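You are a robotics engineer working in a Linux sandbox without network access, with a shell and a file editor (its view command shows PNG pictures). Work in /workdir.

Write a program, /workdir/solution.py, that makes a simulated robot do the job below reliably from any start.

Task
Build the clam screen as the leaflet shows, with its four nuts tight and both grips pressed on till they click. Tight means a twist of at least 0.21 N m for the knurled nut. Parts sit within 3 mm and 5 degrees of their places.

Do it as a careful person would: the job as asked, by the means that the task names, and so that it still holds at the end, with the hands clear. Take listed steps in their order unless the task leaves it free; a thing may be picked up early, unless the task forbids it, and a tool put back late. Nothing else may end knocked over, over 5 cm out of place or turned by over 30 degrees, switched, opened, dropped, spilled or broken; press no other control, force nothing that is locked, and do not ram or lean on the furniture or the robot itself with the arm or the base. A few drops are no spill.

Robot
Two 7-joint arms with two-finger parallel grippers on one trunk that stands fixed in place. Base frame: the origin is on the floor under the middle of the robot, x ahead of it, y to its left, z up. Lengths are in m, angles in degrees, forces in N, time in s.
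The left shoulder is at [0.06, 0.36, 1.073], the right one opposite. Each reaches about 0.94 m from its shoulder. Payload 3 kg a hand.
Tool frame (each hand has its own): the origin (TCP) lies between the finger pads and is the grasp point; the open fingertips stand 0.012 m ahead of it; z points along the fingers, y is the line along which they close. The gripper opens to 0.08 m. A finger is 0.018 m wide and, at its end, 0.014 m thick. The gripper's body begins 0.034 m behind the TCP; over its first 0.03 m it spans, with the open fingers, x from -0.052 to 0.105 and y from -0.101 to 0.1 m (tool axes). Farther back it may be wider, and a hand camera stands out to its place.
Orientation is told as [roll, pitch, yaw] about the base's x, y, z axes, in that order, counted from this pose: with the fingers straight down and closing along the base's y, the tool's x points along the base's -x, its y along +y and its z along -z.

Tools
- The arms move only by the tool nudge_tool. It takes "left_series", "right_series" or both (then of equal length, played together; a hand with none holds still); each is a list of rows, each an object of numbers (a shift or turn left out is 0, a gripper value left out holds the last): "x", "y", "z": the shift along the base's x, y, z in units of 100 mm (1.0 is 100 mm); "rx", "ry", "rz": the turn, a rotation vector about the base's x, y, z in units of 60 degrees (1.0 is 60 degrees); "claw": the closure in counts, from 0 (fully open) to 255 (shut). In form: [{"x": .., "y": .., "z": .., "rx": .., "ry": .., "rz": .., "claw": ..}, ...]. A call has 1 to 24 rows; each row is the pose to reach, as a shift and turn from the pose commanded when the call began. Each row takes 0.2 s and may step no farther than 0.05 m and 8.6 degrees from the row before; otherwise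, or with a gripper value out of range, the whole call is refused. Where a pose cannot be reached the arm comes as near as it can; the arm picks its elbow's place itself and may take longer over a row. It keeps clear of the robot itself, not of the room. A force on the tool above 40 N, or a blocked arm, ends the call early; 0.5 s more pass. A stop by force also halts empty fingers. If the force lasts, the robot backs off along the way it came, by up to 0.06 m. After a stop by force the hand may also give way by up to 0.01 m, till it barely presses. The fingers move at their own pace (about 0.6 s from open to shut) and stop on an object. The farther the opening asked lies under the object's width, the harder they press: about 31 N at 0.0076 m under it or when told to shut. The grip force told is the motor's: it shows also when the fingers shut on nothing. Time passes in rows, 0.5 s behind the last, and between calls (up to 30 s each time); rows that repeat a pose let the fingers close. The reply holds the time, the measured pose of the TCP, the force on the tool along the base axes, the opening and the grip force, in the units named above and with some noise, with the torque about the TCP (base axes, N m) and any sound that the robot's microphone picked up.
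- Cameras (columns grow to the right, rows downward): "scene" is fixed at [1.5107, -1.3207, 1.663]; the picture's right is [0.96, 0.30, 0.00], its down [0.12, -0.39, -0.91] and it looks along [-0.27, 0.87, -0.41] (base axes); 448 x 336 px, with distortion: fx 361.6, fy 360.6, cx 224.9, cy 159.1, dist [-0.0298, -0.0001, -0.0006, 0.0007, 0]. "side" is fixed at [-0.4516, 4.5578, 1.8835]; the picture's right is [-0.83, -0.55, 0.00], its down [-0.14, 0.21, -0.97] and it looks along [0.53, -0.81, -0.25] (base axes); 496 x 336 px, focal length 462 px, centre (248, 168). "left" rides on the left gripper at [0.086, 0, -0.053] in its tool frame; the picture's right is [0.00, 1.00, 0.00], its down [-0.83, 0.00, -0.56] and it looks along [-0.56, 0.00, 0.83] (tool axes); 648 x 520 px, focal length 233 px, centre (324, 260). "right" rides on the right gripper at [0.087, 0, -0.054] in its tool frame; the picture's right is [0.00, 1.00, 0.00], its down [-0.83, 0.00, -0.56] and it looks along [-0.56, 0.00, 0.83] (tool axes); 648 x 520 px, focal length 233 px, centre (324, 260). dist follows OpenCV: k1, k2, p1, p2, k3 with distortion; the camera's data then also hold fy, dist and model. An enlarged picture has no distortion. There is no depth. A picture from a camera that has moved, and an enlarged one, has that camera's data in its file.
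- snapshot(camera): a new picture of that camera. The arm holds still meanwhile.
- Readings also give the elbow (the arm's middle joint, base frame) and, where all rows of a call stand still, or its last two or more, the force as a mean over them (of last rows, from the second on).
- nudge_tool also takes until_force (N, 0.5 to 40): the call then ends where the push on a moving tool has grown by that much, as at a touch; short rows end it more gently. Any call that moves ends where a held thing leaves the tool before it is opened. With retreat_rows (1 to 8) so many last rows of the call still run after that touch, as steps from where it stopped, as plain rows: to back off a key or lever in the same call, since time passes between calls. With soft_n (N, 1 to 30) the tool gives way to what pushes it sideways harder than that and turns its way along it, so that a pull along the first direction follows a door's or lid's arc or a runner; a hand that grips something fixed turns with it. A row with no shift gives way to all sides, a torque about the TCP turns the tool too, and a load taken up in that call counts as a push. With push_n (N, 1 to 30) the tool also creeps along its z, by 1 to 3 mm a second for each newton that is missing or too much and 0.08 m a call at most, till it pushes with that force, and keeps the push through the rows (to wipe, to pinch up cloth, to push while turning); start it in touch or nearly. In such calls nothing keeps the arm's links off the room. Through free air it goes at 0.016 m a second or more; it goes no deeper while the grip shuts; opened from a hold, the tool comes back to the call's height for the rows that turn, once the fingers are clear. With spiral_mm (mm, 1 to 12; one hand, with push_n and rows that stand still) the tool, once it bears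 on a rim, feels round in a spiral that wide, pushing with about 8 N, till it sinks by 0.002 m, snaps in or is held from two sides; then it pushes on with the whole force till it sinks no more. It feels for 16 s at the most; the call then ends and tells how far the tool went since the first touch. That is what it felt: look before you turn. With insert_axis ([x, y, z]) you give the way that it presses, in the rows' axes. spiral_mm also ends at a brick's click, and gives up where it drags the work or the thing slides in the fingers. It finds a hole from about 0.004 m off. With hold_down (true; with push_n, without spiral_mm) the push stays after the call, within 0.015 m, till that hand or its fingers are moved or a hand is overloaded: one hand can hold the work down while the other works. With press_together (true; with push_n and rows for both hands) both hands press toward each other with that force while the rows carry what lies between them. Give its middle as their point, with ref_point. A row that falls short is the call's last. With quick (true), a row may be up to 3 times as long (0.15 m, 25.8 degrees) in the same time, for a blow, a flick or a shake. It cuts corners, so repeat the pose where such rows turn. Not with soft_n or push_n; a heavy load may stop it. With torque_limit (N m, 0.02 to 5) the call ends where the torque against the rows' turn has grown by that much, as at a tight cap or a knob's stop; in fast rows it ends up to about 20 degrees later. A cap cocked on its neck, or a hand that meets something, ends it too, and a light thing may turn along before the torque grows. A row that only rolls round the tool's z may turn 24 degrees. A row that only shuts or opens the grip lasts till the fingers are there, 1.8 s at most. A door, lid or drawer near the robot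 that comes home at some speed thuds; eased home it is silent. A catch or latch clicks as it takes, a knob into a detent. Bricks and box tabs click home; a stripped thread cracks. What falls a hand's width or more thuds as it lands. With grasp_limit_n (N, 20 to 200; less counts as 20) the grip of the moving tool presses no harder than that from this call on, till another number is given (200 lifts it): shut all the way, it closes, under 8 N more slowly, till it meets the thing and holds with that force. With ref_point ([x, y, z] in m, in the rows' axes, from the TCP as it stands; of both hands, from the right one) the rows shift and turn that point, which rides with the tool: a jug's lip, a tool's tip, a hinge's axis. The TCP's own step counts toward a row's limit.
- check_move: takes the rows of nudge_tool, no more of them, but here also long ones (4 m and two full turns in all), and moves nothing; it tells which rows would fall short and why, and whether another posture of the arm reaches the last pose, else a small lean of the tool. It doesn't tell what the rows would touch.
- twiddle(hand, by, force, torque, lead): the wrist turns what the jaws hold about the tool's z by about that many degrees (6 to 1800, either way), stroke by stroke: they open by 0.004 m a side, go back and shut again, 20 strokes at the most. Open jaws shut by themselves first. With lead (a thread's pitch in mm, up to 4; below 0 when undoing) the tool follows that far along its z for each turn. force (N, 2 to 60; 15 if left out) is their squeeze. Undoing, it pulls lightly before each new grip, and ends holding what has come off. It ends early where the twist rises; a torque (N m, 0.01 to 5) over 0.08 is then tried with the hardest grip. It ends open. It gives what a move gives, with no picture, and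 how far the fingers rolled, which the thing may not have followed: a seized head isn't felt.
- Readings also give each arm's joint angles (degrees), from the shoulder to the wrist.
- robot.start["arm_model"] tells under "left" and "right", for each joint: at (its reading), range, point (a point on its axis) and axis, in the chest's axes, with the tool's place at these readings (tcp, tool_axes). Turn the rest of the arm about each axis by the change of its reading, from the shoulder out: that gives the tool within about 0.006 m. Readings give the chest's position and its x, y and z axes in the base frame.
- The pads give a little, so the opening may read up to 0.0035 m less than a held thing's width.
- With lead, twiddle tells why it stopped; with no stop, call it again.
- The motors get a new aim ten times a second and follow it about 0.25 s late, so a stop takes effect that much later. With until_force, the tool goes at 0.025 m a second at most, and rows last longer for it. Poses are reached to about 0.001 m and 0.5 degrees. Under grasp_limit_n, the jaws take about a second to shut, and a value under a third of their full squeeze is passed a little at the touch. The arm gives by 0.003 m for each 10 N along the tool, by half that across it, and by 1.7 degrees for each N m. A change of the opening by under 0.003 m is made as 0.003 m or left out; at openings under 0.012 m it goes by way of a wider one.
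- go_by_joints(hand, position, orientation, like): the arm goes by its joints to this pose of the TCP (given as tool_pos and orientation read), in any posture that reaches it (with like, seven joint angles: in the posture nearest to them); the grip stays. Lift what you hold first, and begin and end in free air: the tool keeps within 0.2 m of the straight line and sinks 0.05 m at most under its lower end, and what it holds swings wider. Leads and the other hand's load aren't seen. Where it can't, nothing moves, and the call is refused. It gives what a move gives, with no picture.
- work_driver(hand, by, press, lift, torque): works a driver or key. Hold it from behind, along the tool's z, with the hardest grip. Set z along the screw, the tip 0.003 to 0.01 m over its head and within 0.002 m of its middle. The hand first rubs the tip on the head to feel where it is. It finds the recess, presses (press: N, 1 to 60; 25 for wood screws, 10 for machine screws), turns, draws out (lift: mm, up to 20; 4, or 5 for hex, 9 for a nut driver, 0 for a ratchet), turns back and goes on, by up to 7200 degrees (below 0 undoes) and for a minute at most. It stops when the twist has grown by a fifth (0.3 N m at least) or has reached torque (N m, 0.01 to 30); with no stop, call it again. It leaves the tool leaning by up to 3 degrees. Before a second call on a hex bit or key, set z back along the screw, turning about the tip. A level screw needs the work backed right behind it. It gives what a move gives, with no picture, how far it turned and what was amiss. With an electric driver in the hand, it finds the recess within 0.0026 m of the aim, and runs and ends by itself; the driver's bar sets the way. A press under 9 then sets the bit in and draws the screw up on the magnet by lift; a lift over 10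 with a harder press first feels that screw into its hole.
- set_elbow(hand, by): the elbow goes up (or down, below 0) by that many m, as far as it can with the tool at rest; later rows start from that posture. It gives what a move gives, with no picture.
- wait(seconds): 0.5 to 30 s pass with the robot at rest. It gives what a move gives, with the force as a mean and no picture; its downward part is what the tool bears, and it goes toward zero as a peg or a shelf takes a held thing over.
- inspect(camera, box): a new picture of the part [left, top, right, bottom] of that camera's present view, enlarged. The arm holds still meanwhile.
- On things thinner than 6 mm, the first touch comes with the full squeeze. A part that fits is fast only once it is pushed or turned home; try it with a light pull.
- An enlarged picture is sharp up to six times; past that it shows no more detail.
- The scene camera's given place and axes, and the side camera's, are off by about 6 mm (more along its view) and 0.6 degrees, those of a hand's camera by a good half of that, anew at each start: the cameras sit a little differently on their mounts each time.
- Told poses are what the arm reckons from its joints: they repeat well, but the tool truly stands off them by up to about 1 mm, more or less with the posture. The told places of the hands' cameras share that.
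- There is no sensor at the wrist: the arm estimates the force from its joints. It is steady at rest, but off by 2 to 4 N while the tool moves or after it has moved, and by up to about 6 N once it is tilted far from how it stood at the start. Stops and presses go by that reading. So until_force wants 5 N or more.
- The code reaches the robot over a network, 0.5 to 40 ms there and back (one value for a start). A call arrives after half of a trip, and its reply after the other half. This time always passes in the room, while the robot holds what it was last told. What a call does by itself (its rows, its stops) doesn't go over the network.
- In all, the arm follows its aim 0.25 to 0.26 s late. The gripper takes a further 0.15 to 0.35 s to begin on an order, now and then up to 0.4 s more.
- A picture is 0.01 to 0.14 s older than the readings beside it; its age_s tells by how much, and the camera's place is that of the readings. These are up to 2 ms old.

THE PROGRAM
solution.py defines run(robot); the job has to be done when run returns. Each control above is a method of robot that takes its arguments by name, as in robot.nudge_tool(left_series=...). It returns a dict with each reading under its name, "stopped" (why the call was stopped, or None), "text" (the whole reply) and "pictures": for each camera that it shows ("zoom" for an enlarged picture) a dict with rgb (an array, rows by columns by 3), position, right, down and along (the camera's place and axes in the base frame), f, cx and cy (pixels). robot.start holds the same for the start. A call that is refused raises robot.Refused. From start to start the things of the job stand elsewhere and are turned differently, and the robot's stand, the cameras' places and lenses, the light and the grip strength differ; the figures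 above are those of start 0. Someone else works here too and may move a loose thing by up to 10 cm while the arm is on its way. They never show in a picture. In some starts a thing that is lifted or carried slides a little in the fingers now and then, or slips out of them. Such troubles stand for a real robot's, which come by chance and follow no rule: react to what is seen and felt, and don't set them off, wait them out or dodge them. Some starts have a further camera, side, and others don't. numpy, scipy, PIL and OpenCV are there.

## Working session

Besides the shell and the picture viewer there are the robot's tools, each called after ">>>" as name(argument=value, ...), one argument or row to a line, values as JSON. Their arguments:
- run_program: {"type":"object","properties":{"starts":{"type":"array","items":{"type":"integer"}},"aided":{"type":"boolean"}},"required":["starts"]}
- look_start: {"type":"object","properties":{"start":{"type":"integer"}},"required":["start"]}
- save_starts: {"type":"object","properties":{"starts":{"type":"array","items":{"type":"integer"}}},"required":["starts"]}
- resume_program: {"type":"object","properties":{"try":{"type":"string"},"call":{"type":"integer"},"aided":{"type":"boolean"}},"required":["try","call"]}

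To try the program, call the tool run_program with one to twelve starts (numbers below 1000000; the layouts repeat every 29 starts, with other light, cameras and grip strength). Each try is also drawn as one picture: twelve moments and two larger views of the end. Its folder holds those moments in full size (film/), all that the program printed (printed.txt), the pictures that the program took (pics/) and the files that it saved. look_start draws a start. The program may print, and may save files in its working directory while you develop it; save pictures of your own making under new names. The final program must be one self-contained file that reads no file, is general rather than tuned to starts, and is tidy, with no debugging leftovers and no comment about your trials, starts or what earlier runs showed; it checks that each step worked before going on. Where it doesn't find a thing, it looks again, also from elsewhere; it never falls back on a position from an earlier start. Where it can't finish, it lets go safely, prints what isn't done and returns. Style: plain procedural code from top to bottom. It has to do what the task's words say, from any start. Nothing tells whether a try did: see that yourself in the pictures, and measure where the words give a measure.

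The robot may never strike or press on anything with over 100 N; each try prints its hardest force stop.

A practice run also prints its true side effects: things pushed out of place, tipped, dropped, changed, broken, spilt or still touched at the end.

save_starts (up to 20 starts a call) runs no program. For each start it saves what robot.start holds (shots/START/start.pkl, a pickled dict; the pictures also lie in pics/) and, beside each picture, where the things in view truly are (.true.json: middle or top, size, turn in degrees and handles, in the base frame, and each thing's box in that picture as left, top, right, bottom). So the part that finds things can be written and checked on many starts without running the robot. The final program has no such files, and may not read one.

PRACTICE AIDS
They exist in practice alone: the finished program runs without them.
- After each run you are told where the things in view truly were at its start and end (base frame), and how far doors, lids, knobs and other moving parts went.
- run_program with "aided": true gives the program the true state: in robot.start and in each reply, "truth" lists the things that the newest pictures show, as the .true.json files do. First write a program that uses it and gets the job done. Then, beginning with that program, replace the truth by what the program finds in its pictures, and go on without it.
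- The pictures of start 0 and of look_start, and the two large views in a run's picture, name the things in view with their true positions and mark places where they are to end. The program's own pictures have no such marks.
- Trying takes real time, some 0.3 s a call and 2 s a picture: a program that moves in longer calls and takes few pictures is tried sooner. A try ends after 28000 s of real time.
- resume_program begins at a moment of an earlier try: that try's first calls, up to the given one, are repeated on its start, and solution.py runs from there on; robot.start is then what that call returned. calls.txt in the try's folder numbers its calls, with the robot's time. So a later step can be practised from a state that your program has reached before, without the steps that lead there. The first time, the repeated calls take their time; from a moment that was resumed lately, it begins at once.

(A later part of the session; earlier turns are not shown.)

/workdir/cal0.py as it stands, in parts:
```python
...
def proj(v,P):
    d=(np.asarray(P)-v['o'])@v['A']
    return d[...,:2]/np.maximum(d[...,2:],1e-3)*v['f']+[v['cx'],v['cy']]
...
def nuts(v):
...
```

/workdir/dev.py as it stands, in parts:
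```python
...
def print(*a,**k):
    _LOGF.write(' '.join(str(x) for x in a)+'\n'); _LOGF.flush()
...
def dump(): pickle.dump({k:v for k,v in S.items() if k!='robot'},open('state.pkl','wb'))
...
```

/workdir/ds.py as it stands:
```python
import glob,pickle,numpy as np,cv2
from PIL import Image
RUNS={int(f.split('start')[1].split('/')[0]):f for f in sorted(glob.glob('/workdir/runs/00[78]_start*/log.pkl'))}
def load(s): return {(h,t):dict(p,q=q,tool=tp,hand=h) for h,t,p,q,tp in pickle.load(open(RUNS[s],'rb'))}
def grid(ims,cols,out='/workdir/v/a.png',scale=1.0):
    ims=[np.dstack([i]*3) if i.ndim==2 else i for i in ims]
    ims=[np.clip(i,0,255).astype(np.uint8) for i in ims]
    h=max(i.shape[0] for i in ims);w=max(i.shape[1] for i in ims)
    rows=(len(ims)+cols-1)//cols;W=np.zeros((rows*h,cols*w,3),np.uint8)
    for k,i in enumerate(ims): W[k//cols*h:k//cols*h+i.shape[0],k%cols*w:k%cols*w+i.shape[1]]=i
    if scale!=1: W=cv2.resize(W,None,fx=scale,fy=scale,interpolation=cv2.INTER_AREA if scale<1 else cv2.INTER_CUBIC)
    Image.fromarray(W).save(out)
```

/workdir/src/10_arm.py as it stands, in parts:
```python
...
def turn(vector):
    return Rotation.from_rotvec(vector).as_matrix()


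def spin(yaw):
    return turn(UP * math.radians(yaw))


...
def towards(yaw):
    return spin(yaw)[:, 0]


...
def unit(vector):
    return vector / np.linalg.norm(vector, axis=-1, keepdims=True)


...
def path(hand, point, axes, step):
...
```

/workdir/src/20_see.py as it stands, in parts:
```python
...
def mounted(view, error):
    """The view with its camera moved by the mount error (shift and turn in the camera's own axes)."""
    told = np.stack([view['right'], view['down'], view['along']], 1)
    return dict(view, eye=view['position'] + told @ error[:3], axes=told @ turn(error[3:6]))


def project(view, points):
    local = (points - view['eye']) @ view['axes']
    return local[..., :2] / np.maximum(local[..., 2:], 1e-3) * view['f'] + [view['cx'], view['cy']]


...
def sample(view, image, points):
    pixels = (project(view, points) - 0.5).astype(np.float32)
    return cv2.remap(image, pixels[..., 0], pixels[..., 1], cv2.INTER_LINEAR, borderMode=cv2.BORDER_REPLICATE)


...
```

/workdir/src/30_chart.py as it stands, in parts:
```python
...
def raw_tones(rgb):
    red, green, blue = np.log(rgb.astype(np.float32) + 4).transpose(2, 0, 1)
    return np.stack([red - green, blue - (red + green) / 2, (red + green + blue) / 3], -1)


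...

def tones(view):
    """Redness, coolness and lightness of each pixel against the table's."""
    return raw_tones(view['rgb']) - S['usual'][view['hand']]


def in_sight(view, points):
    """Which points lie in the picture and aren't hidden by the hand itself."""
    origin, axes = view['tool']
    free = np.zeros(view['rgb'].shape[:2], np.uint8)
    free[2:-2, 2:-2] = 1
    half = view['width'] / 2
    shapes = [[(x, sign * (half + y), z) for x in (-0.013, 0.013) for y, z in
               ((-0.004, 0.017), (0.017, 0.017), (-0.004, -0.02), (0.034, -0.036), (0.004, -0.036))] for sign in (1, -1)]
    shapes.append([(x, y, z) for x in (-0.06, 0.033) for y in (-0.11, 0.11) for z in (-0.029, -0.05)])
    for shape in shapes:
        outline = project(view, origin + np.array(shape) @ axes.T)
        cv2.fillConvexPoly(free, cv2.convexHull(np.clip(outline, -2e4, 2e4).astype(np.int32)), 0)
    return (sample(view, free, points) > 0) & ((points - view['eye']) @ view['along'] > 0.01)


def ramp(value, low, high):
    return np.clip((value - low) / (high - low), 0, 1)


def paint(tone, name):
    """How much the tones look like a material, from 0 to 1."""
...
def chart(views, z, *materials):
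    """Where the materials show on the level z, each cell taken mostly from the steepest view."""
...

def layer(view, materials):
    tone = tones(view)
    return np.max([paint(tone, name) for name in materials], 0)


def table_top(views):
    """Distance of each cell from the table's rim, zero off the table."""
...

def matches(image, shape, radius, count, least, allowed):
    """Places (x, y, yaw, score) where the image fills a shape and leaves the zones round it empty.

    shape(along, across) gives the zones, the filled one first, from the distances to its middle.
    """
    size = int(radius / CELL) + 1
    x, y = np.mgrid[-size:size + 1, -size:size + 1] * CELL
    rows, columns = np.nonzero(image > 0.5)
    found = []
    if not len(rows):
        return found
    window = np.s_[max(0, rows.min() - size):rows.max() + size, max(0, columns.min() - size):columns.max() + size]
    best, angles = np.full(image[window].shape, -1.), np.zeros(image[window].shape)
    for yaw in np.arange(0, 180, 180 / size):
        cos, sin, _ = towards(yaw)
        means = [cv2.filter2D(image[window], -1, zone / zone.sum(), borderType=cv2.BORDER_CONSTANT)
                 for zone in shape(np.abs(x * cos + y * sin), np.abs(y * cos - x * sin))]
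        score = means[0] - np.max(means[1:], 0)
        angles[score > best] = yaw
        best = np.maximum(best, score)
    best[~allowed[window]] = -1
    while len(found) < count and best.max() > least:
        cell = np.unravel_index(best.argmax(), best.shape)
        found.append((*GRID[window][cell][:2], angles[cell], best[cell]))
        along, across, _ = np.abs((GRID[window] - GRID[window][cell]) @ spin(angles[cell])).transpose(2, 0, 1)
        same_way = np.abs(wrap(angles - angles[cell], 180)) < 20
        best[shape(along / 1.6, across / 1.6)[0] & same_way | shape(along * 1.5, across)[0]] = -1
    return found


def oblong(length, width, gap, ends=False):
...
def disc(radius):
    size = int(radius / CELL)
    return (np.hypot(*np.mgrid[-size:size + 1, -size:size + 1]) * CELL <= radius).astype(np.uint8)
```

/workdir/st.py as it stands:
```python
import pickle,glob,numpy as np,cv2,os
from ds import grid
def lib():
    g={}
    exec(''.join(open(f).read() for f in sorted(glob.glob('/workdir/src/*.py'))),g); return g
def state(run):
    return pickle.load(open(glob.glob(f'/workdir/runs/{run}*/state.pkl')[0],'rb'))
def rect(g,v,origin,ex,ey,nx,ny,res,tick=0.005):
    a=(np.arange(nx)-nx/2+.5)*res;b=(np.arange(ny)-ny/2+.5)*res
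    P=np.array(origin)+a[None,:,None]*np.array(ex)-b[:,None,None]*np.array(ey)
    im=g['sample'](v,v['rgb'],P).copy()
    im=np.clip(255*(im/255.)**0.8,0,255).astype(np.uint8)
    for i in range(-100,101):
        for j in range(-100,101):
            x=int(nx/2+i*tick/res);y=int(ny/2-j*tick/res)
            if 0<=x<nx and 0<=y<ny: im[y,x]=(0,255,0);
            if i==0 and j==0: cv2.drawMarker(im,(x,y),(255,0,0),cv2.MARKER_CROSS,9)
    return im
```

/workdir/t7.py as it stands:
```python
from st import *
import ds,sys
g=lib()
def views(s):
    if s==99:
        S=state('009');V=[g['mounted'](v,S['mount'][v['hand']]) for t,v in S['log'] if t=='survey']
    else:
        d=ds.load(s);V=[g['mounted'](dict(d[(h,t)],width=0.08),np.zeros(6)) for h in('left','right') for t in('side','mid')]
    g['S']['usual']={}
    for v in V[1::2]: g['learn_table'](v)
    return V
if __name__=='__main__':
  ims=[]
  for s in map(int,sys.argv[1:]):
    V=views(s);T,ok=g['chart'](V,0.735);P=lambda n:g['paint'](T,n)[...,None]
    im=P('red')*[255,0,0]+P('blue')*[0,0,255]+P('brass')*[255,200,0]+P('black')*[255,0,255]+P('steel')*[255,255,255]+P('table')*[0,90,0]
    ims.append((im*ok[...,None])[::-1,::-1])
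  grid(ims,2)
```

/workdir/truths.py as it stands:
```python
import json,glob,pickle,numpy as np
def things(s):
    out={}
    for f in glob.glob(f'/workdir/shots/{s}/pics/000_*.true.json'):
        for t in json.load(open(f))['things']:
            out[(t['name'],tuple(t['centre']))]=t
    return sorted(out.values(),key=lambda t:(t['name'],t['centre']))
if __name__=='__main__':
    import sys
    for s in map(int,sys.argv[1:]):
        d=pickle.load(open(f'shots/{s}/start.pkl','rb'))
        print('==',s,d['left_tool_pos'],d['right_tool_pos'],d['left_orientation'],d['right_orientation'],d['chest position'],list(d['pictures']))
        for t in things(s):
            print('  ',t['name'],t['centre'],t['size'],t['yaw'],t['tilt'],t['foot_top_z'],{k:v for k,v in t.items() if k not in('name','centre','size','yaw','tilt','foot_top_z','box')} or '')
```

View /workdir/v/a.png

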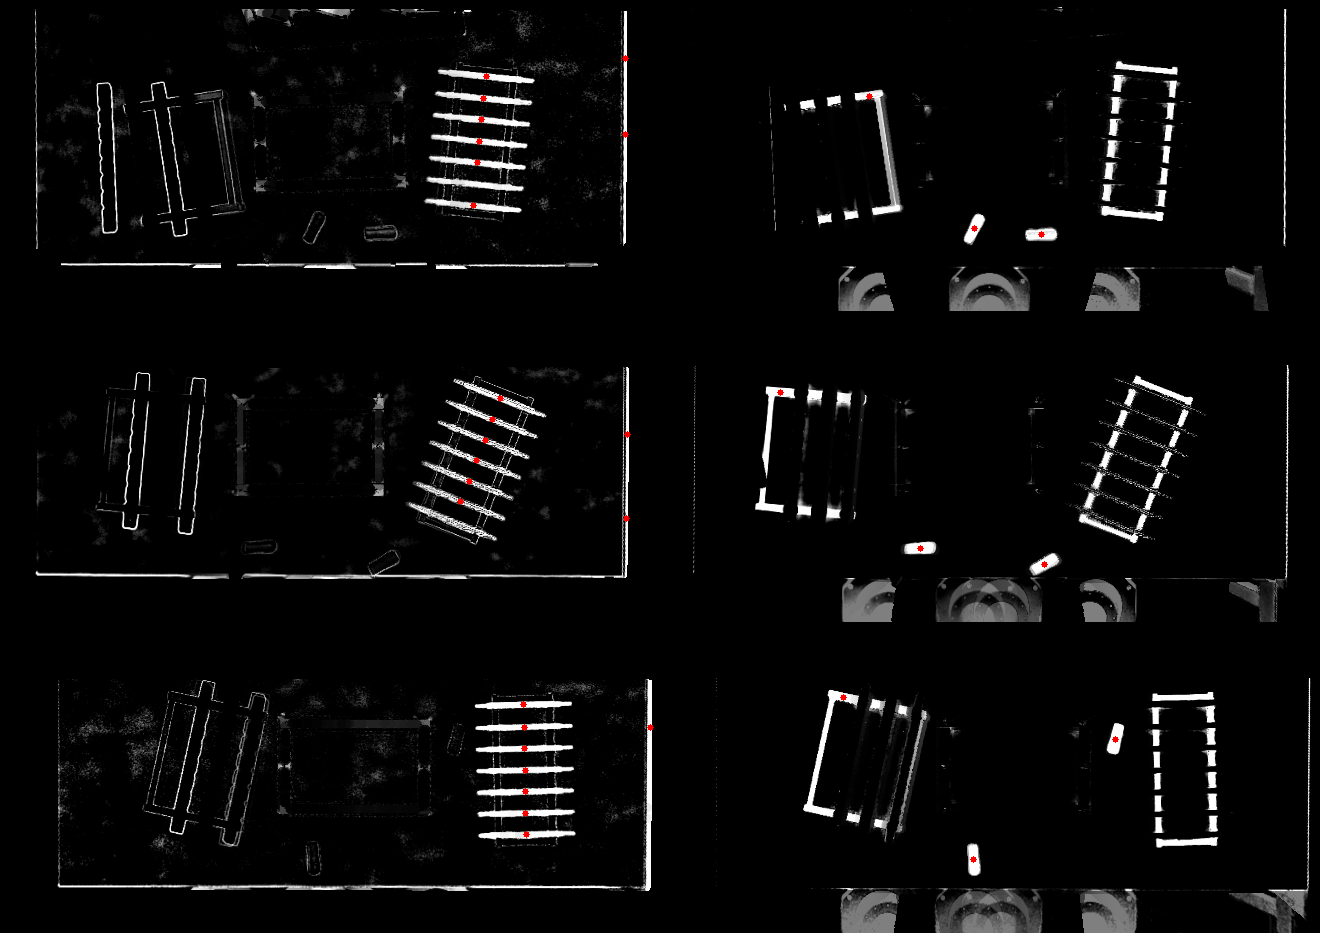

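```bash
cd /workdir && cat > src/00_head.py <<'E'
"""Builds the clam screen: notched strips, bars, clamp strips, nuts and grips, in that order."""
import math

import cv2
import numpy as np
from scipy import ndimage
from scipy.optimize import least_squares
from scipy.spatial.transform import Rotation

SIDE = {'left': 1, 'right': -1}
UP = np.array([0., 0., 1.])
TABLE = 0.720

# Length, width and height of the parts as they lie. A part's x runs along it, a grip's towards its bore.
SIZE = {'frame': (0.300, 0.194, 0.018), 'blue': (0.296, 0.022, 0.016), 'red': (0.296, 0.022, 0.009),
        'bar': (0.192, 0.012, 0.012), 'nut': (0.028, 0.028, 0.018), 'grip': (0.060, 0.025, 0.025)}
MATERIAL = {'frame': 'steel', 'blue': 'blue', 'red': 'red', 'bar': 'steel', 'nut': 'brass', 'grip': 'black'}
NEEDED = {'blue': 2, 'bar': 7, 'red': 2, 'nut': 4, 'grip': 2}

# Posts of the frame, from its middle: place, radius and height of the tip.
STUDS = [(u, v, 0.003, 0.050) for v in (-0.085, 0.085) for u in (0.135, -0.135)]
PEGS = [(u, 0., 0.004, 0.033) for u in (0.138, -0.138)]

S = {}


class Trouble(Exception):
    """A step did not go as planned."""


E
cat > src/40_fit.py <<'E'
# ---------------------------------------------------------------- fitting outlines

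def make_part(kind, x, y, z, yaw):
    return dict(kind=kind, at=np.array([x, y, z]), axes=spin(yaw))


def placed(part, points):
    return part['at'] + np.asarray(points) @ part['axes'].T


def corners(part):
    return placed(part, (np.indices((2, 2, 2)).reshape(3, -1).T - 0.5) * SIZE[part['kind']])


def rim_of(kind):
    """Points on a part's outline: x, y, the outward direction, and the outline's lowest and highest z."""
    length, width, height = SIZE[kind]
    if kind == 'nut':
        return np.array([[*towards(a)[:2] * 0.0135, *towards(a)[:2], -0.009, 0.009] for a in range(0, 360, 15)])
    if kind == 'frame':
        rows = [(u, 0.085 + s * 0.0113, 0, s) for u in np.arange(0.008, 0.121, 0.016) for s in (1, -1)]
        rows += [(0.138 + s * 0.0113, v, s, 0) for v in np.arange(0.012, 0.065, 0.01) for s in (1, -1)]
        levels = 0.009, 0.009
    elif kind == 'bar':
        rows = [(u, 0.005, 0, 1) for u in np.arange(0.004, 0.07, 0.008)] + [(0.0955, 0.0007, 1, 0)]
        levels = 0.001, 0.001
    elif kind == 'grip':
        girth = lambda u: np.interp(u, (-0.026, -0.015, 0.003), (0.012, 0.0125, 0.011))
        rows = [(u, s * girth(u), 0, s) for u in np.arange(-0.023, 0.027, 0.004) for s in (1, -1)]
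        rows += [(-0.03, v, -1, 0) for v in (-0.002, 0.002)] + [(0.03, v, 1, 0) for v in (-0.007, 0.007)]
        return np.array([[*row, -0.007 * abs(row[2]), 0.007 * abs(row[2])] for row in rows])
    else:
        along = [0.0165 + 0.033 * i + d for i in range(3) for d in (-0.005, 0.005)] + [0.112, 0.122, 0.132, 0.142]
        rows = [(u, width / 2, 0, 1) for u in along] + [(length / 2, v, 1, 0) for v in (0.002, 0.007)]
        levels = -height / 2 + 0.002 * (kind == 'red'), height / 2
    return np.array([(a * x, b * y, a * nx, b * ny, *levels) for x, y, nx, ny in rows for a in (1, -1) for b in (1, -1)])


def edge_marks(view, image, part, rim, span):
    """The picture's edges near the outline: outline points, edge points, normals of their sight planes, grain."""
    eye = (view['eye'] - part['at']) @ part['axes']
    facing = ((eye[:2] - rim[:, :2]) * rim[:, 2:4]).sum(1) > 0
    local = np.c_[rim[:, :2], np.where(facing, rim[:, 4], rim[:, 5])]
    points, outward = placed(part, local), rim[:, 2:4] @ part['axes'][:, :2].T
    tangent = np.cross(part['axes'][:, 2], outward)
    normal = unit(np.cross(tangent, points - view['eye']))
    normal *= np.sign((normal * outward).sum(1))[:, None]
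    grain = np.abs((points - view['eye']) @ view['along']) / view['f']
    offsets = np.linspace(-1, 1, 61) * (span + 4 * grain[:, None])
    probes = points[:, None] + normal[:, None] * offsets[..., None]
    profile = np.mean([sample(view, image, probes + tangent[:, None] * d) for d in np.linspace(-0.002, 0.002, 5)], 0)
    drop = ndimage.gaussian_filter1d(-np.gradient(profile, axis=1), 2, axis=1)
    best = (drop * (1 - 0.3 * np.linspace(-1, 1, 61) ** 2))[:, 5:-5].argmax(1) + 5
    near = np.abs(offsets - np.take_along_axis(offsets, best[:, None], 1)) < np.maximum(2.5 * grain, span / 5)[:, None]
    mass = np.maximum(drop, 0) * near
    edge = (mass * offsets).sum(1) / (mass.sum(1) + 1e-6)
    visible = in_sight(view, probes[:, ::10]).all(1)
    return local[visible], (points + normal * edge[:, None])[visible], normal[visible], grain[visible], mass.sum(1)[visible]


def fit(views, part, span, loose=(0.0005, 0.2), rims=None):
    """The part moved onto its outline in the views, with the share of the outline that was seen.

    `loose` tells how far its height (m) and its tilt (degrees) may be off.
    """
    rims = rims or [(rim_of(part['kind']), (MATERIAL[part['kind']],))]
    layers = [(view, layer(view, materials), rim) for view in views for rim, materials in rims]
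    doubt = np.array([0.02, 0.02, loose[0], 1e-4, math.radians(loose[1]), 1e-4 if part['kind'] == 'nut' else 0.2, 2e-4])
    total = np.zeros(7)
    for reach in (span, span, span / 2, 0.0015, 0.0015):
        marks = [edge_marks(view, image, part, rim, reach) for view, image, rim in layers]
        local, edge, normal, grain, mass = (np.concatenate(column) for column in zip(*marks))
        if len(local) < 6:
            return dict(part, seen=0., miss=1., doubt=doubt)
        gap = ((edge - placed(part, local)) * normal).sum(1)
        normal = normal @ part['axes']
        terms = np.c_[normal, np.cross(local, normal), grain / 0.001]
        noise = 0.00015 + 0.4 * grain
        trust = ramp(mass, 0.2, 0.5) / noise ** 2
        step = np.zeros(7)
        for scale in np.geomspace(reach + 0.001, 0.0003, 8):
            weight = trust / (1 + ((gap - terms @ step) / (scale + noise)) ** 2) ** 2
            matrix = terms.T @ (terms * weight[:, None]) + np.diag(doubt ** -2)
            step = np.linalg.solve(matrix, terms.T @ (gap * weight) - np.r_[total[:6], 0] / doubt ** 2)
        total += step
        part = dict(part, at=placed(part, step[:3]), axes=part['axes'] @ turn(step[3:6]))
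    miss = np.abs(gap - terms @ step) / noise
    return dict(part, seen=float(np.mean((miss < 2) & (mass > 0.3))), miss=float(np.mean(np.minimum(miss, 2) ** 2)),
                doubt=np.sqrt(np.diag(np.linalg.inv(matrix))))


E
python3 - <<'E'
s=open('src/30_chart.py').read()
s=s.replace('''def tones(view):
    """Redness, coolness and lightness of each pixel against the table's."""
    return raw_tones(view['rgb']) - S['usual'][view['hand']]


''','')
s=s.replace('''def layer(view, materials):
    tone = tones(view)
    return np.max([paint(tone, name) for name in materials], 0)
''','''def layer(view, materials):
    if materials not in view['layers']:
        tone = raw_tones(view['rgb']) - S['usual'][view['hand']]
        view['layers'][materials] = np.max([paint(tone, name) for name in materials], 0)
    return view['layers'][materials]
''')
s=s.replace("def matches(image, shape, radius, count, least, allowed):","def matches(image, around, shape, radius, count, least, allowed):")
s=s.replace("where the image fills a shape and leaves the zones round it empty.","where `image` fills a shape and `around` leaves the zones round it empty.")
s=s.replace('''        means = [cv2.filter2D(image[window], -1, zone / zone.sum(), borderType=cv2.BORDER_CONSTANT)
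                 for zone in shape(np.abs(x * cos + y * sin), np.abs(y * cos - x * sin))]
''','''        zones = shape(np.abs(x * cos + y * sin), np.abs(y * cos - x * sin))
        means = [cv2.filter2D(source[window], -1, zone / zone.sum(), borderType=cv2.BORDER_CONSTANT)
                 for source, zone in zip((image, around, around), zones)]
''')
s=s.replace('''    for shape in shapes:
        outline = project(view, origin + np.array(shape) @ axes.T)
        cv2.fillConvexPoly(free, cv2.convexHull(np.clip(outline, -2e4, 2e4).astype(np.int32)), 0)
''','''    for shape in [origin + np.array(shape) @ axes.T for shape in shapes] + view.get('hidden', []):
        outline = project(view, shape)
        cv2.fillConvexPoly(free, cv2.convexHull(np.clip(outline, -2e4, 2e4).astype(np.int32)), 0)
''')
s=s.replace("aren't hidden by the hand itself.","aren't hidden by the hand or by the view's `hidden` shapes.")
open('src/30_chart.py','w').write(s)
s=open('src/20_see.py').read()
s=s.replace("axes=told @ turn(error[3:6]))","axes=told @ turn(error[3:6]), layers={})")
open('src/20_see.py','w').write(s)
E
cat > src/50_find.py <<'E'
# ---------------------------------------------------------------- finding the parts

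def find_nuts(views, on_table):
    brass = chart(views, 0.731, 'brass')
    spots = matches(brass, brass, lambda a, b: (np.hypot(a, b) < 0.012, np.abs(np.hypot(a, b) - 0.021) < 0.003),
                    0.025, 6, 0.3, on_table)
    return [fit(views, make_part('nut', x, y, 0.729, 0), 0.006, (0.003, 0.1)) for x, y, _, _ in spots]


def fit_grip(views, grip, span):
    """Fits a grip both ways round and keeps the better one."""
    both = [fit(views, dict(grip, axes=grip['axes'] @ spin(yaw)), span, (0.001, 0.5)) for yaw in (0, 180)]
    return dict(min(both, key=lambda part: part['miss']), other=max(p['miss'] for p in both))


def find_grips(views, on_table):
    black = chart(views, 0.732, 'black') * np.where(on_table, 1, 0.5).astype(np.float32)
    solid = np.maximum(black, chart(views, 0.74, 'red', 'blue') * on_table)
    spots = matches(black, solid, oblong(0.058, 0.02, 0.012, True), 0.048, 4, 0.45, on_table)
    return [fit_grip(views, make_part('grip', x, y, 0.732, yaw), 0.005) for x, y, yaw, _ in spots]


def find_strips(views, on_table, kind):
    image = chart(views, 0.738, kind) * on_table
    spots = matches(image, image, oblong(0.296, 0.018, 0.012), 0.162, 2, 0.4, on_table)
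    return [fit(views, make_part(kind, x, y, 0.736, yaw), 0.012, (0.02, 5)) for x, y, yaw, _ in spots]


def find_bars(views, on_table):
    steel = chart(views, 0.738, 'steel')
    thin = steel - cv2.morphologyEx(steel, cv2.MORPH_OPEN, disc(0.009))
    spots = matches(thin, thin, oblong(0.19, 0.008, 0.008), 0.105, 9, 0.42, on_table)
    return [fit(views, make_part('bar', x, y, 0.738, yaw), 0.008, (0.02, 5)) for x, y, yaw, _ in spots]


E
cat > t10.py <<'E'
from t7 import *
import t7,cal0,time,pickle,os
from truths import things
from scipy.optimize import least_squares
def mounts(s):
    f=f'/workdir/v/mount{s}.pkl'
    if os.path.exists(f): return pickle.load(open(f,'rb'))
    d=ds.load(s);out={}
    for h in('left','right'):
        obs=[];pts=[]
        for tag in['c0','c1','c2','c3','c4','c5','frame']:
            v=cal0.cam(d[(h,tag)],np.zeros(6))
            for c,r in cal0.nuts(v):
                k=[i for i,p in enumerate(pts) if np.linalg.norm(p-c)<0.02]
                if not k: pts.append(c);k=[len(pts)-1]
                obs.append((tag,k[0],cal0.proj(v,c),np.linalg.norm(c-v['o'])))
        def fn(x):
            P=np.c_[x[7:].reshape(-1,2),np.full(len(pts),0.738+x[6])]
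            V={t:cal0.cam(d[(h,t)],x[:6]) for t in set(o[0] for o in obs)}
            return np.concatenate([(cal0.proj(V[t],P[k])-uv)*dd/0.233 for t,k,uv,dd in obs]+[x[:3]/0.01*.3,x[3:6]/0.02*.3,x[6:7]/0.002*.3])
        out[h]=least_squares(fn,np.r_[np.zeros(7),np.array(pts)[:,:2].ravel()],loss='soft_l1',f_scale=0.3,x_scale=1e-3).x[:7]
    pickle.dump(out,open(f,'wb'));return out
def cviews(s,tags=('side','mid','frame')):
    if s==99: return views(99)
    d=ds.load(s);M=mounts(s)
    V=[g['mounted'](dict(d[(h,t)],width=0.08),M[h]) for h in('left','right') for t in tags]
    for v in V: v['eye']=v['eye']-[0,0,M[v['hand']][6]]
    views(s);return V
NAME={'frame':'screen frame','blue':'notched strip','red':'clamp strip','bar':'screen bar','nut':'knurled nut','grip':'hand grip'}
def err(p,T):
    c=[t for t in T if t['name']==NAME[p['kind']]];t=min(c,key=lambda t:np.linalg.norm(t['centre']-p['at']))
    e=(p['at']-t['centre'])*1000
    if p['kind']=='frame': e[2]+=20
    if np.abs(e).max()>40: return '%.2f/X'%p['seen']
    dy=g['wrap'](g['heading'](p['axes'][:,0])-t['yaw']-(90 if p['kind']=='bar' else 0),360 if p['kind']=='grip' else 180)
    return '%.2f/%.0f,%.0f'%(p['seen'],np.hypot(*e[:2]),e[2])+('' if p['kind']=='nut' else ',%.0f°'%dy)+('[%.1f %.1f]'%(p['miss'],p['other']) if 'other' in p else '')
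if __name__=='__main__':
  for s in map(int,sys.argv[1:]):
    V=cviews(s);t0=time.time();top=g['table_top'](V);T=things(2 if s==99 else s);on=top>0
    st=g['chart'](V,0.738,'steel')
    R=[[g['fit'](V,g['make_part']('frame',x,y,0.729,yaw),0.008) for x,y,yaw,_ in g['matches'](st,st,g['ring'],0.2,1,0.3,top>0.05)],
       g['find_strips'](V,on,'blue'),g['find_strips'](V,on,'red'),g['find_bars'](V,top>0.025),g['find_nuts'](V,on),g['find_grips'](V,on)]
    print(s,'%.1fs'%(time.time()-t0),' | '.join((r[0]['kind'] if r else '-')+' '+' '.join(err(p,T) for p in r) for r in R))
E
python3 t10.py 99 0 1 4 7 9 15 21 28 2>&1 | grep -v -i warn
```

```text
99 7.0s frame 0.66/1,1,-0° | blue 0.80/3,0,0° 0.80/3,1,-0° | red 0.84/3,-0,-0° 0.83/3,-2,-0° | bar 0.68/2,2,0° 0.68/2,2,0° 0.68/2,2,0° 0.66/1,2,0° 0.64/2,1,0° 0.68/1,2,0° 0.66/1,2,0° | nut 0.79/X 0.93/X 0.80/2,2 0.75/1,4 0.79/X 0.93/X | grip 0.72/0,2,-0°[1.7 2.4] 0.70/2,-0,1°[1.9 2.0] 0.41/X 0.36/X
0 7.0s frame 0.99/1,1,0° | blue 0.95/1,1,0° 0.83/1,-1,0° | red 1.00/1,0,-0° 0.96/1,-0,0° | bar 0.95/2,-1,-0° 0.94/2,-0,-1° 0.98/1,-0,-1° 0.94/1,1,-1° 0.94/1,1,-1° 0.97/1,-0,-1° 0.85/1,-1,-1° | nut 0.98/X 0.88/X 1.00/0,2 1.00/1,2 0.88/X 1.00/0,2 | grip 0.82/0,0,-1°[1.6 2.0] 0.66/1,-2,-81°[1.9 2.0] 0.53/X 0.50/X
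1 7.0s frame 0.94/0,1,-0° | blue 0.94/0,1,0° 0.81/1,-1,0° | red 0.77/26,-2,0° 0.95/0,0,0° | bar 0.98/1,0,0° 0.96/0,-0,0° 0.95/0,1,0° 0.94/1,1,0° 0.86/1,2,0° 0.89/1,2,0° 0.88/3,-4,-0° 0.46/X | nut 0.97/1,2 0.99/0,2 1.00/X 1.00/X 0.99/0,2 0.97/1,2 | grip 0.97/1,2,-0°[0.9 1.6] 0.85/0,-1,-0°[1.3 2.1] 0.52/X 0.53/X
4 6.7s frame 1.00/1,1,-0° | blue 0.95/0,-0,0° 0.51/19,0,0° | red 0.99/1,-2,-0° 0.93/1,-1,0° | bar 0.99/2,3,-1° 0.99/1,3,-1° 0.98/0,2,-1° 1.00/1,2,-1° 0.96/14,18,-1° 0.99/1,3,-0° 0.99/0,3,-1° | nut 0.98/1,2 0.92/X 1.00/X 1.00/1,2 1.00/1,2 1.00/X | grip 0.80/1,1,-0°[1.4 2.2] 0.94/1,-0,-0°[0.8 1.7] 0.61/X 0.43/X
7 7.2s frame 0.79/1,3,0° | blue 0.58/3,4,-0° 0.55/1,5,-0° | red 0.87/1,1,0° 0.60/1,1,-0° | bar 0.66/2,-3,1° 0.69/4,-5,2° 0.69/4,-6,2° 0.69/1,2,1° 0.65/1,3,1° 0.70/1,-1,0° 0.70/1,0,-0° | nut 0.84/X 0.90/2,6 0.88/1,5 0.81/X 0.81/X 0.90/2,6 | grip 0.70/1,2,0°[1.5 2.1] 0.69/2,3,1°[1.8 2.2] 0.50/X 0.49/X
9 7.1s frame 0.93/1,0,-0° | blue 0.74/1,-2,-1° 0.71/1,-2,0° | red 0.79/0,-3,-0° 0.47/X | bar 0.97/1,1,-1° 1.00/1,0,-0° 0.93/1,0,-0° 1.00/2,-0,-0° 0.89/1,1,-0° 0.86/1,2,-0° 0.93/1,1,-0° 0.48/X 0.44/X | nut 1.00/X 0.97/1,1 0.97/X 1.00/1,1 0.97/1,1 1.00/1,1 | grip 0.77/0,1,-1°[1.3 1.8] 0.80/2,-1,-0°[1.4 1.9] 0.56/X 0.34/X
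15 7.2s frame 0.98/1,1,0° | blue 0.94/2,0,0° 0.87/2,1,0° | red 0.90/2,0,0° 0.61/26,-1,0° | bar 0.86/0,1,-1° 0.90/1,1,-1° 0.87/1,1,-1° 0.92/1,2,-1° 0.90/1,2,-0° 0.89/1,2,-0° 0.84/1,2,-0° | nut 0.98/X 0.79/2,3 0.97/1,2 0.85/X 0.79/2,3 0.85/X | grip 0.85/2,1,-1°[1.3 1.9] 0.70/1,1,-1°[2.1 2.3] 0.47/X 0.27/X
21 7.3s frame 0.78/1,1,0° | blue 0.79/0,-1,-0° 0.67/0,-1,-0° | red 1.00/0,-0,1° 0.81/0,-1,-0° | bar 0.79/3,1,-0° 0.74/2,1,-0° 0.68/2,0,-1° 0.64/2,-2,-1° 0.78/3,2,1° 0.79/1,-2,-0° 0.82/1,-2,-0° | nut 0.78/X 0.91/X 0.93/2,3 0.98/1,2 0.98/1,2 0.93/2,3 | grip 0.72/4,3,-1°[1.5 2.1] 0.43/3,-1,-180°[2.7 2.7] 0.40/X 0.50/X
28 7.5s frame 0.99/1,2,-0° | blue 0.98/1,1,0° 0.52/26,2,-0° | red 0.92/1,-0,-0° 0.98/0,0,0° | bar 0.98/0,2,-0° 0.97/1,2,-0° 0.87/1,2,-1° 0.84/1,2,-0° 0.99/0,1,-0° 0.97/1,3,-1° 0.90/0,3,-0° | nut 1.00/1,2 1.00/X 1.00/X 1.00/0,2 1.00/1,2 1.00/0,2 | grip 0.74/1,-2,0°[1.7 2.1] 0.91/1,0,-2°[1.0 1.2] 0.51/X 0.51/X
```

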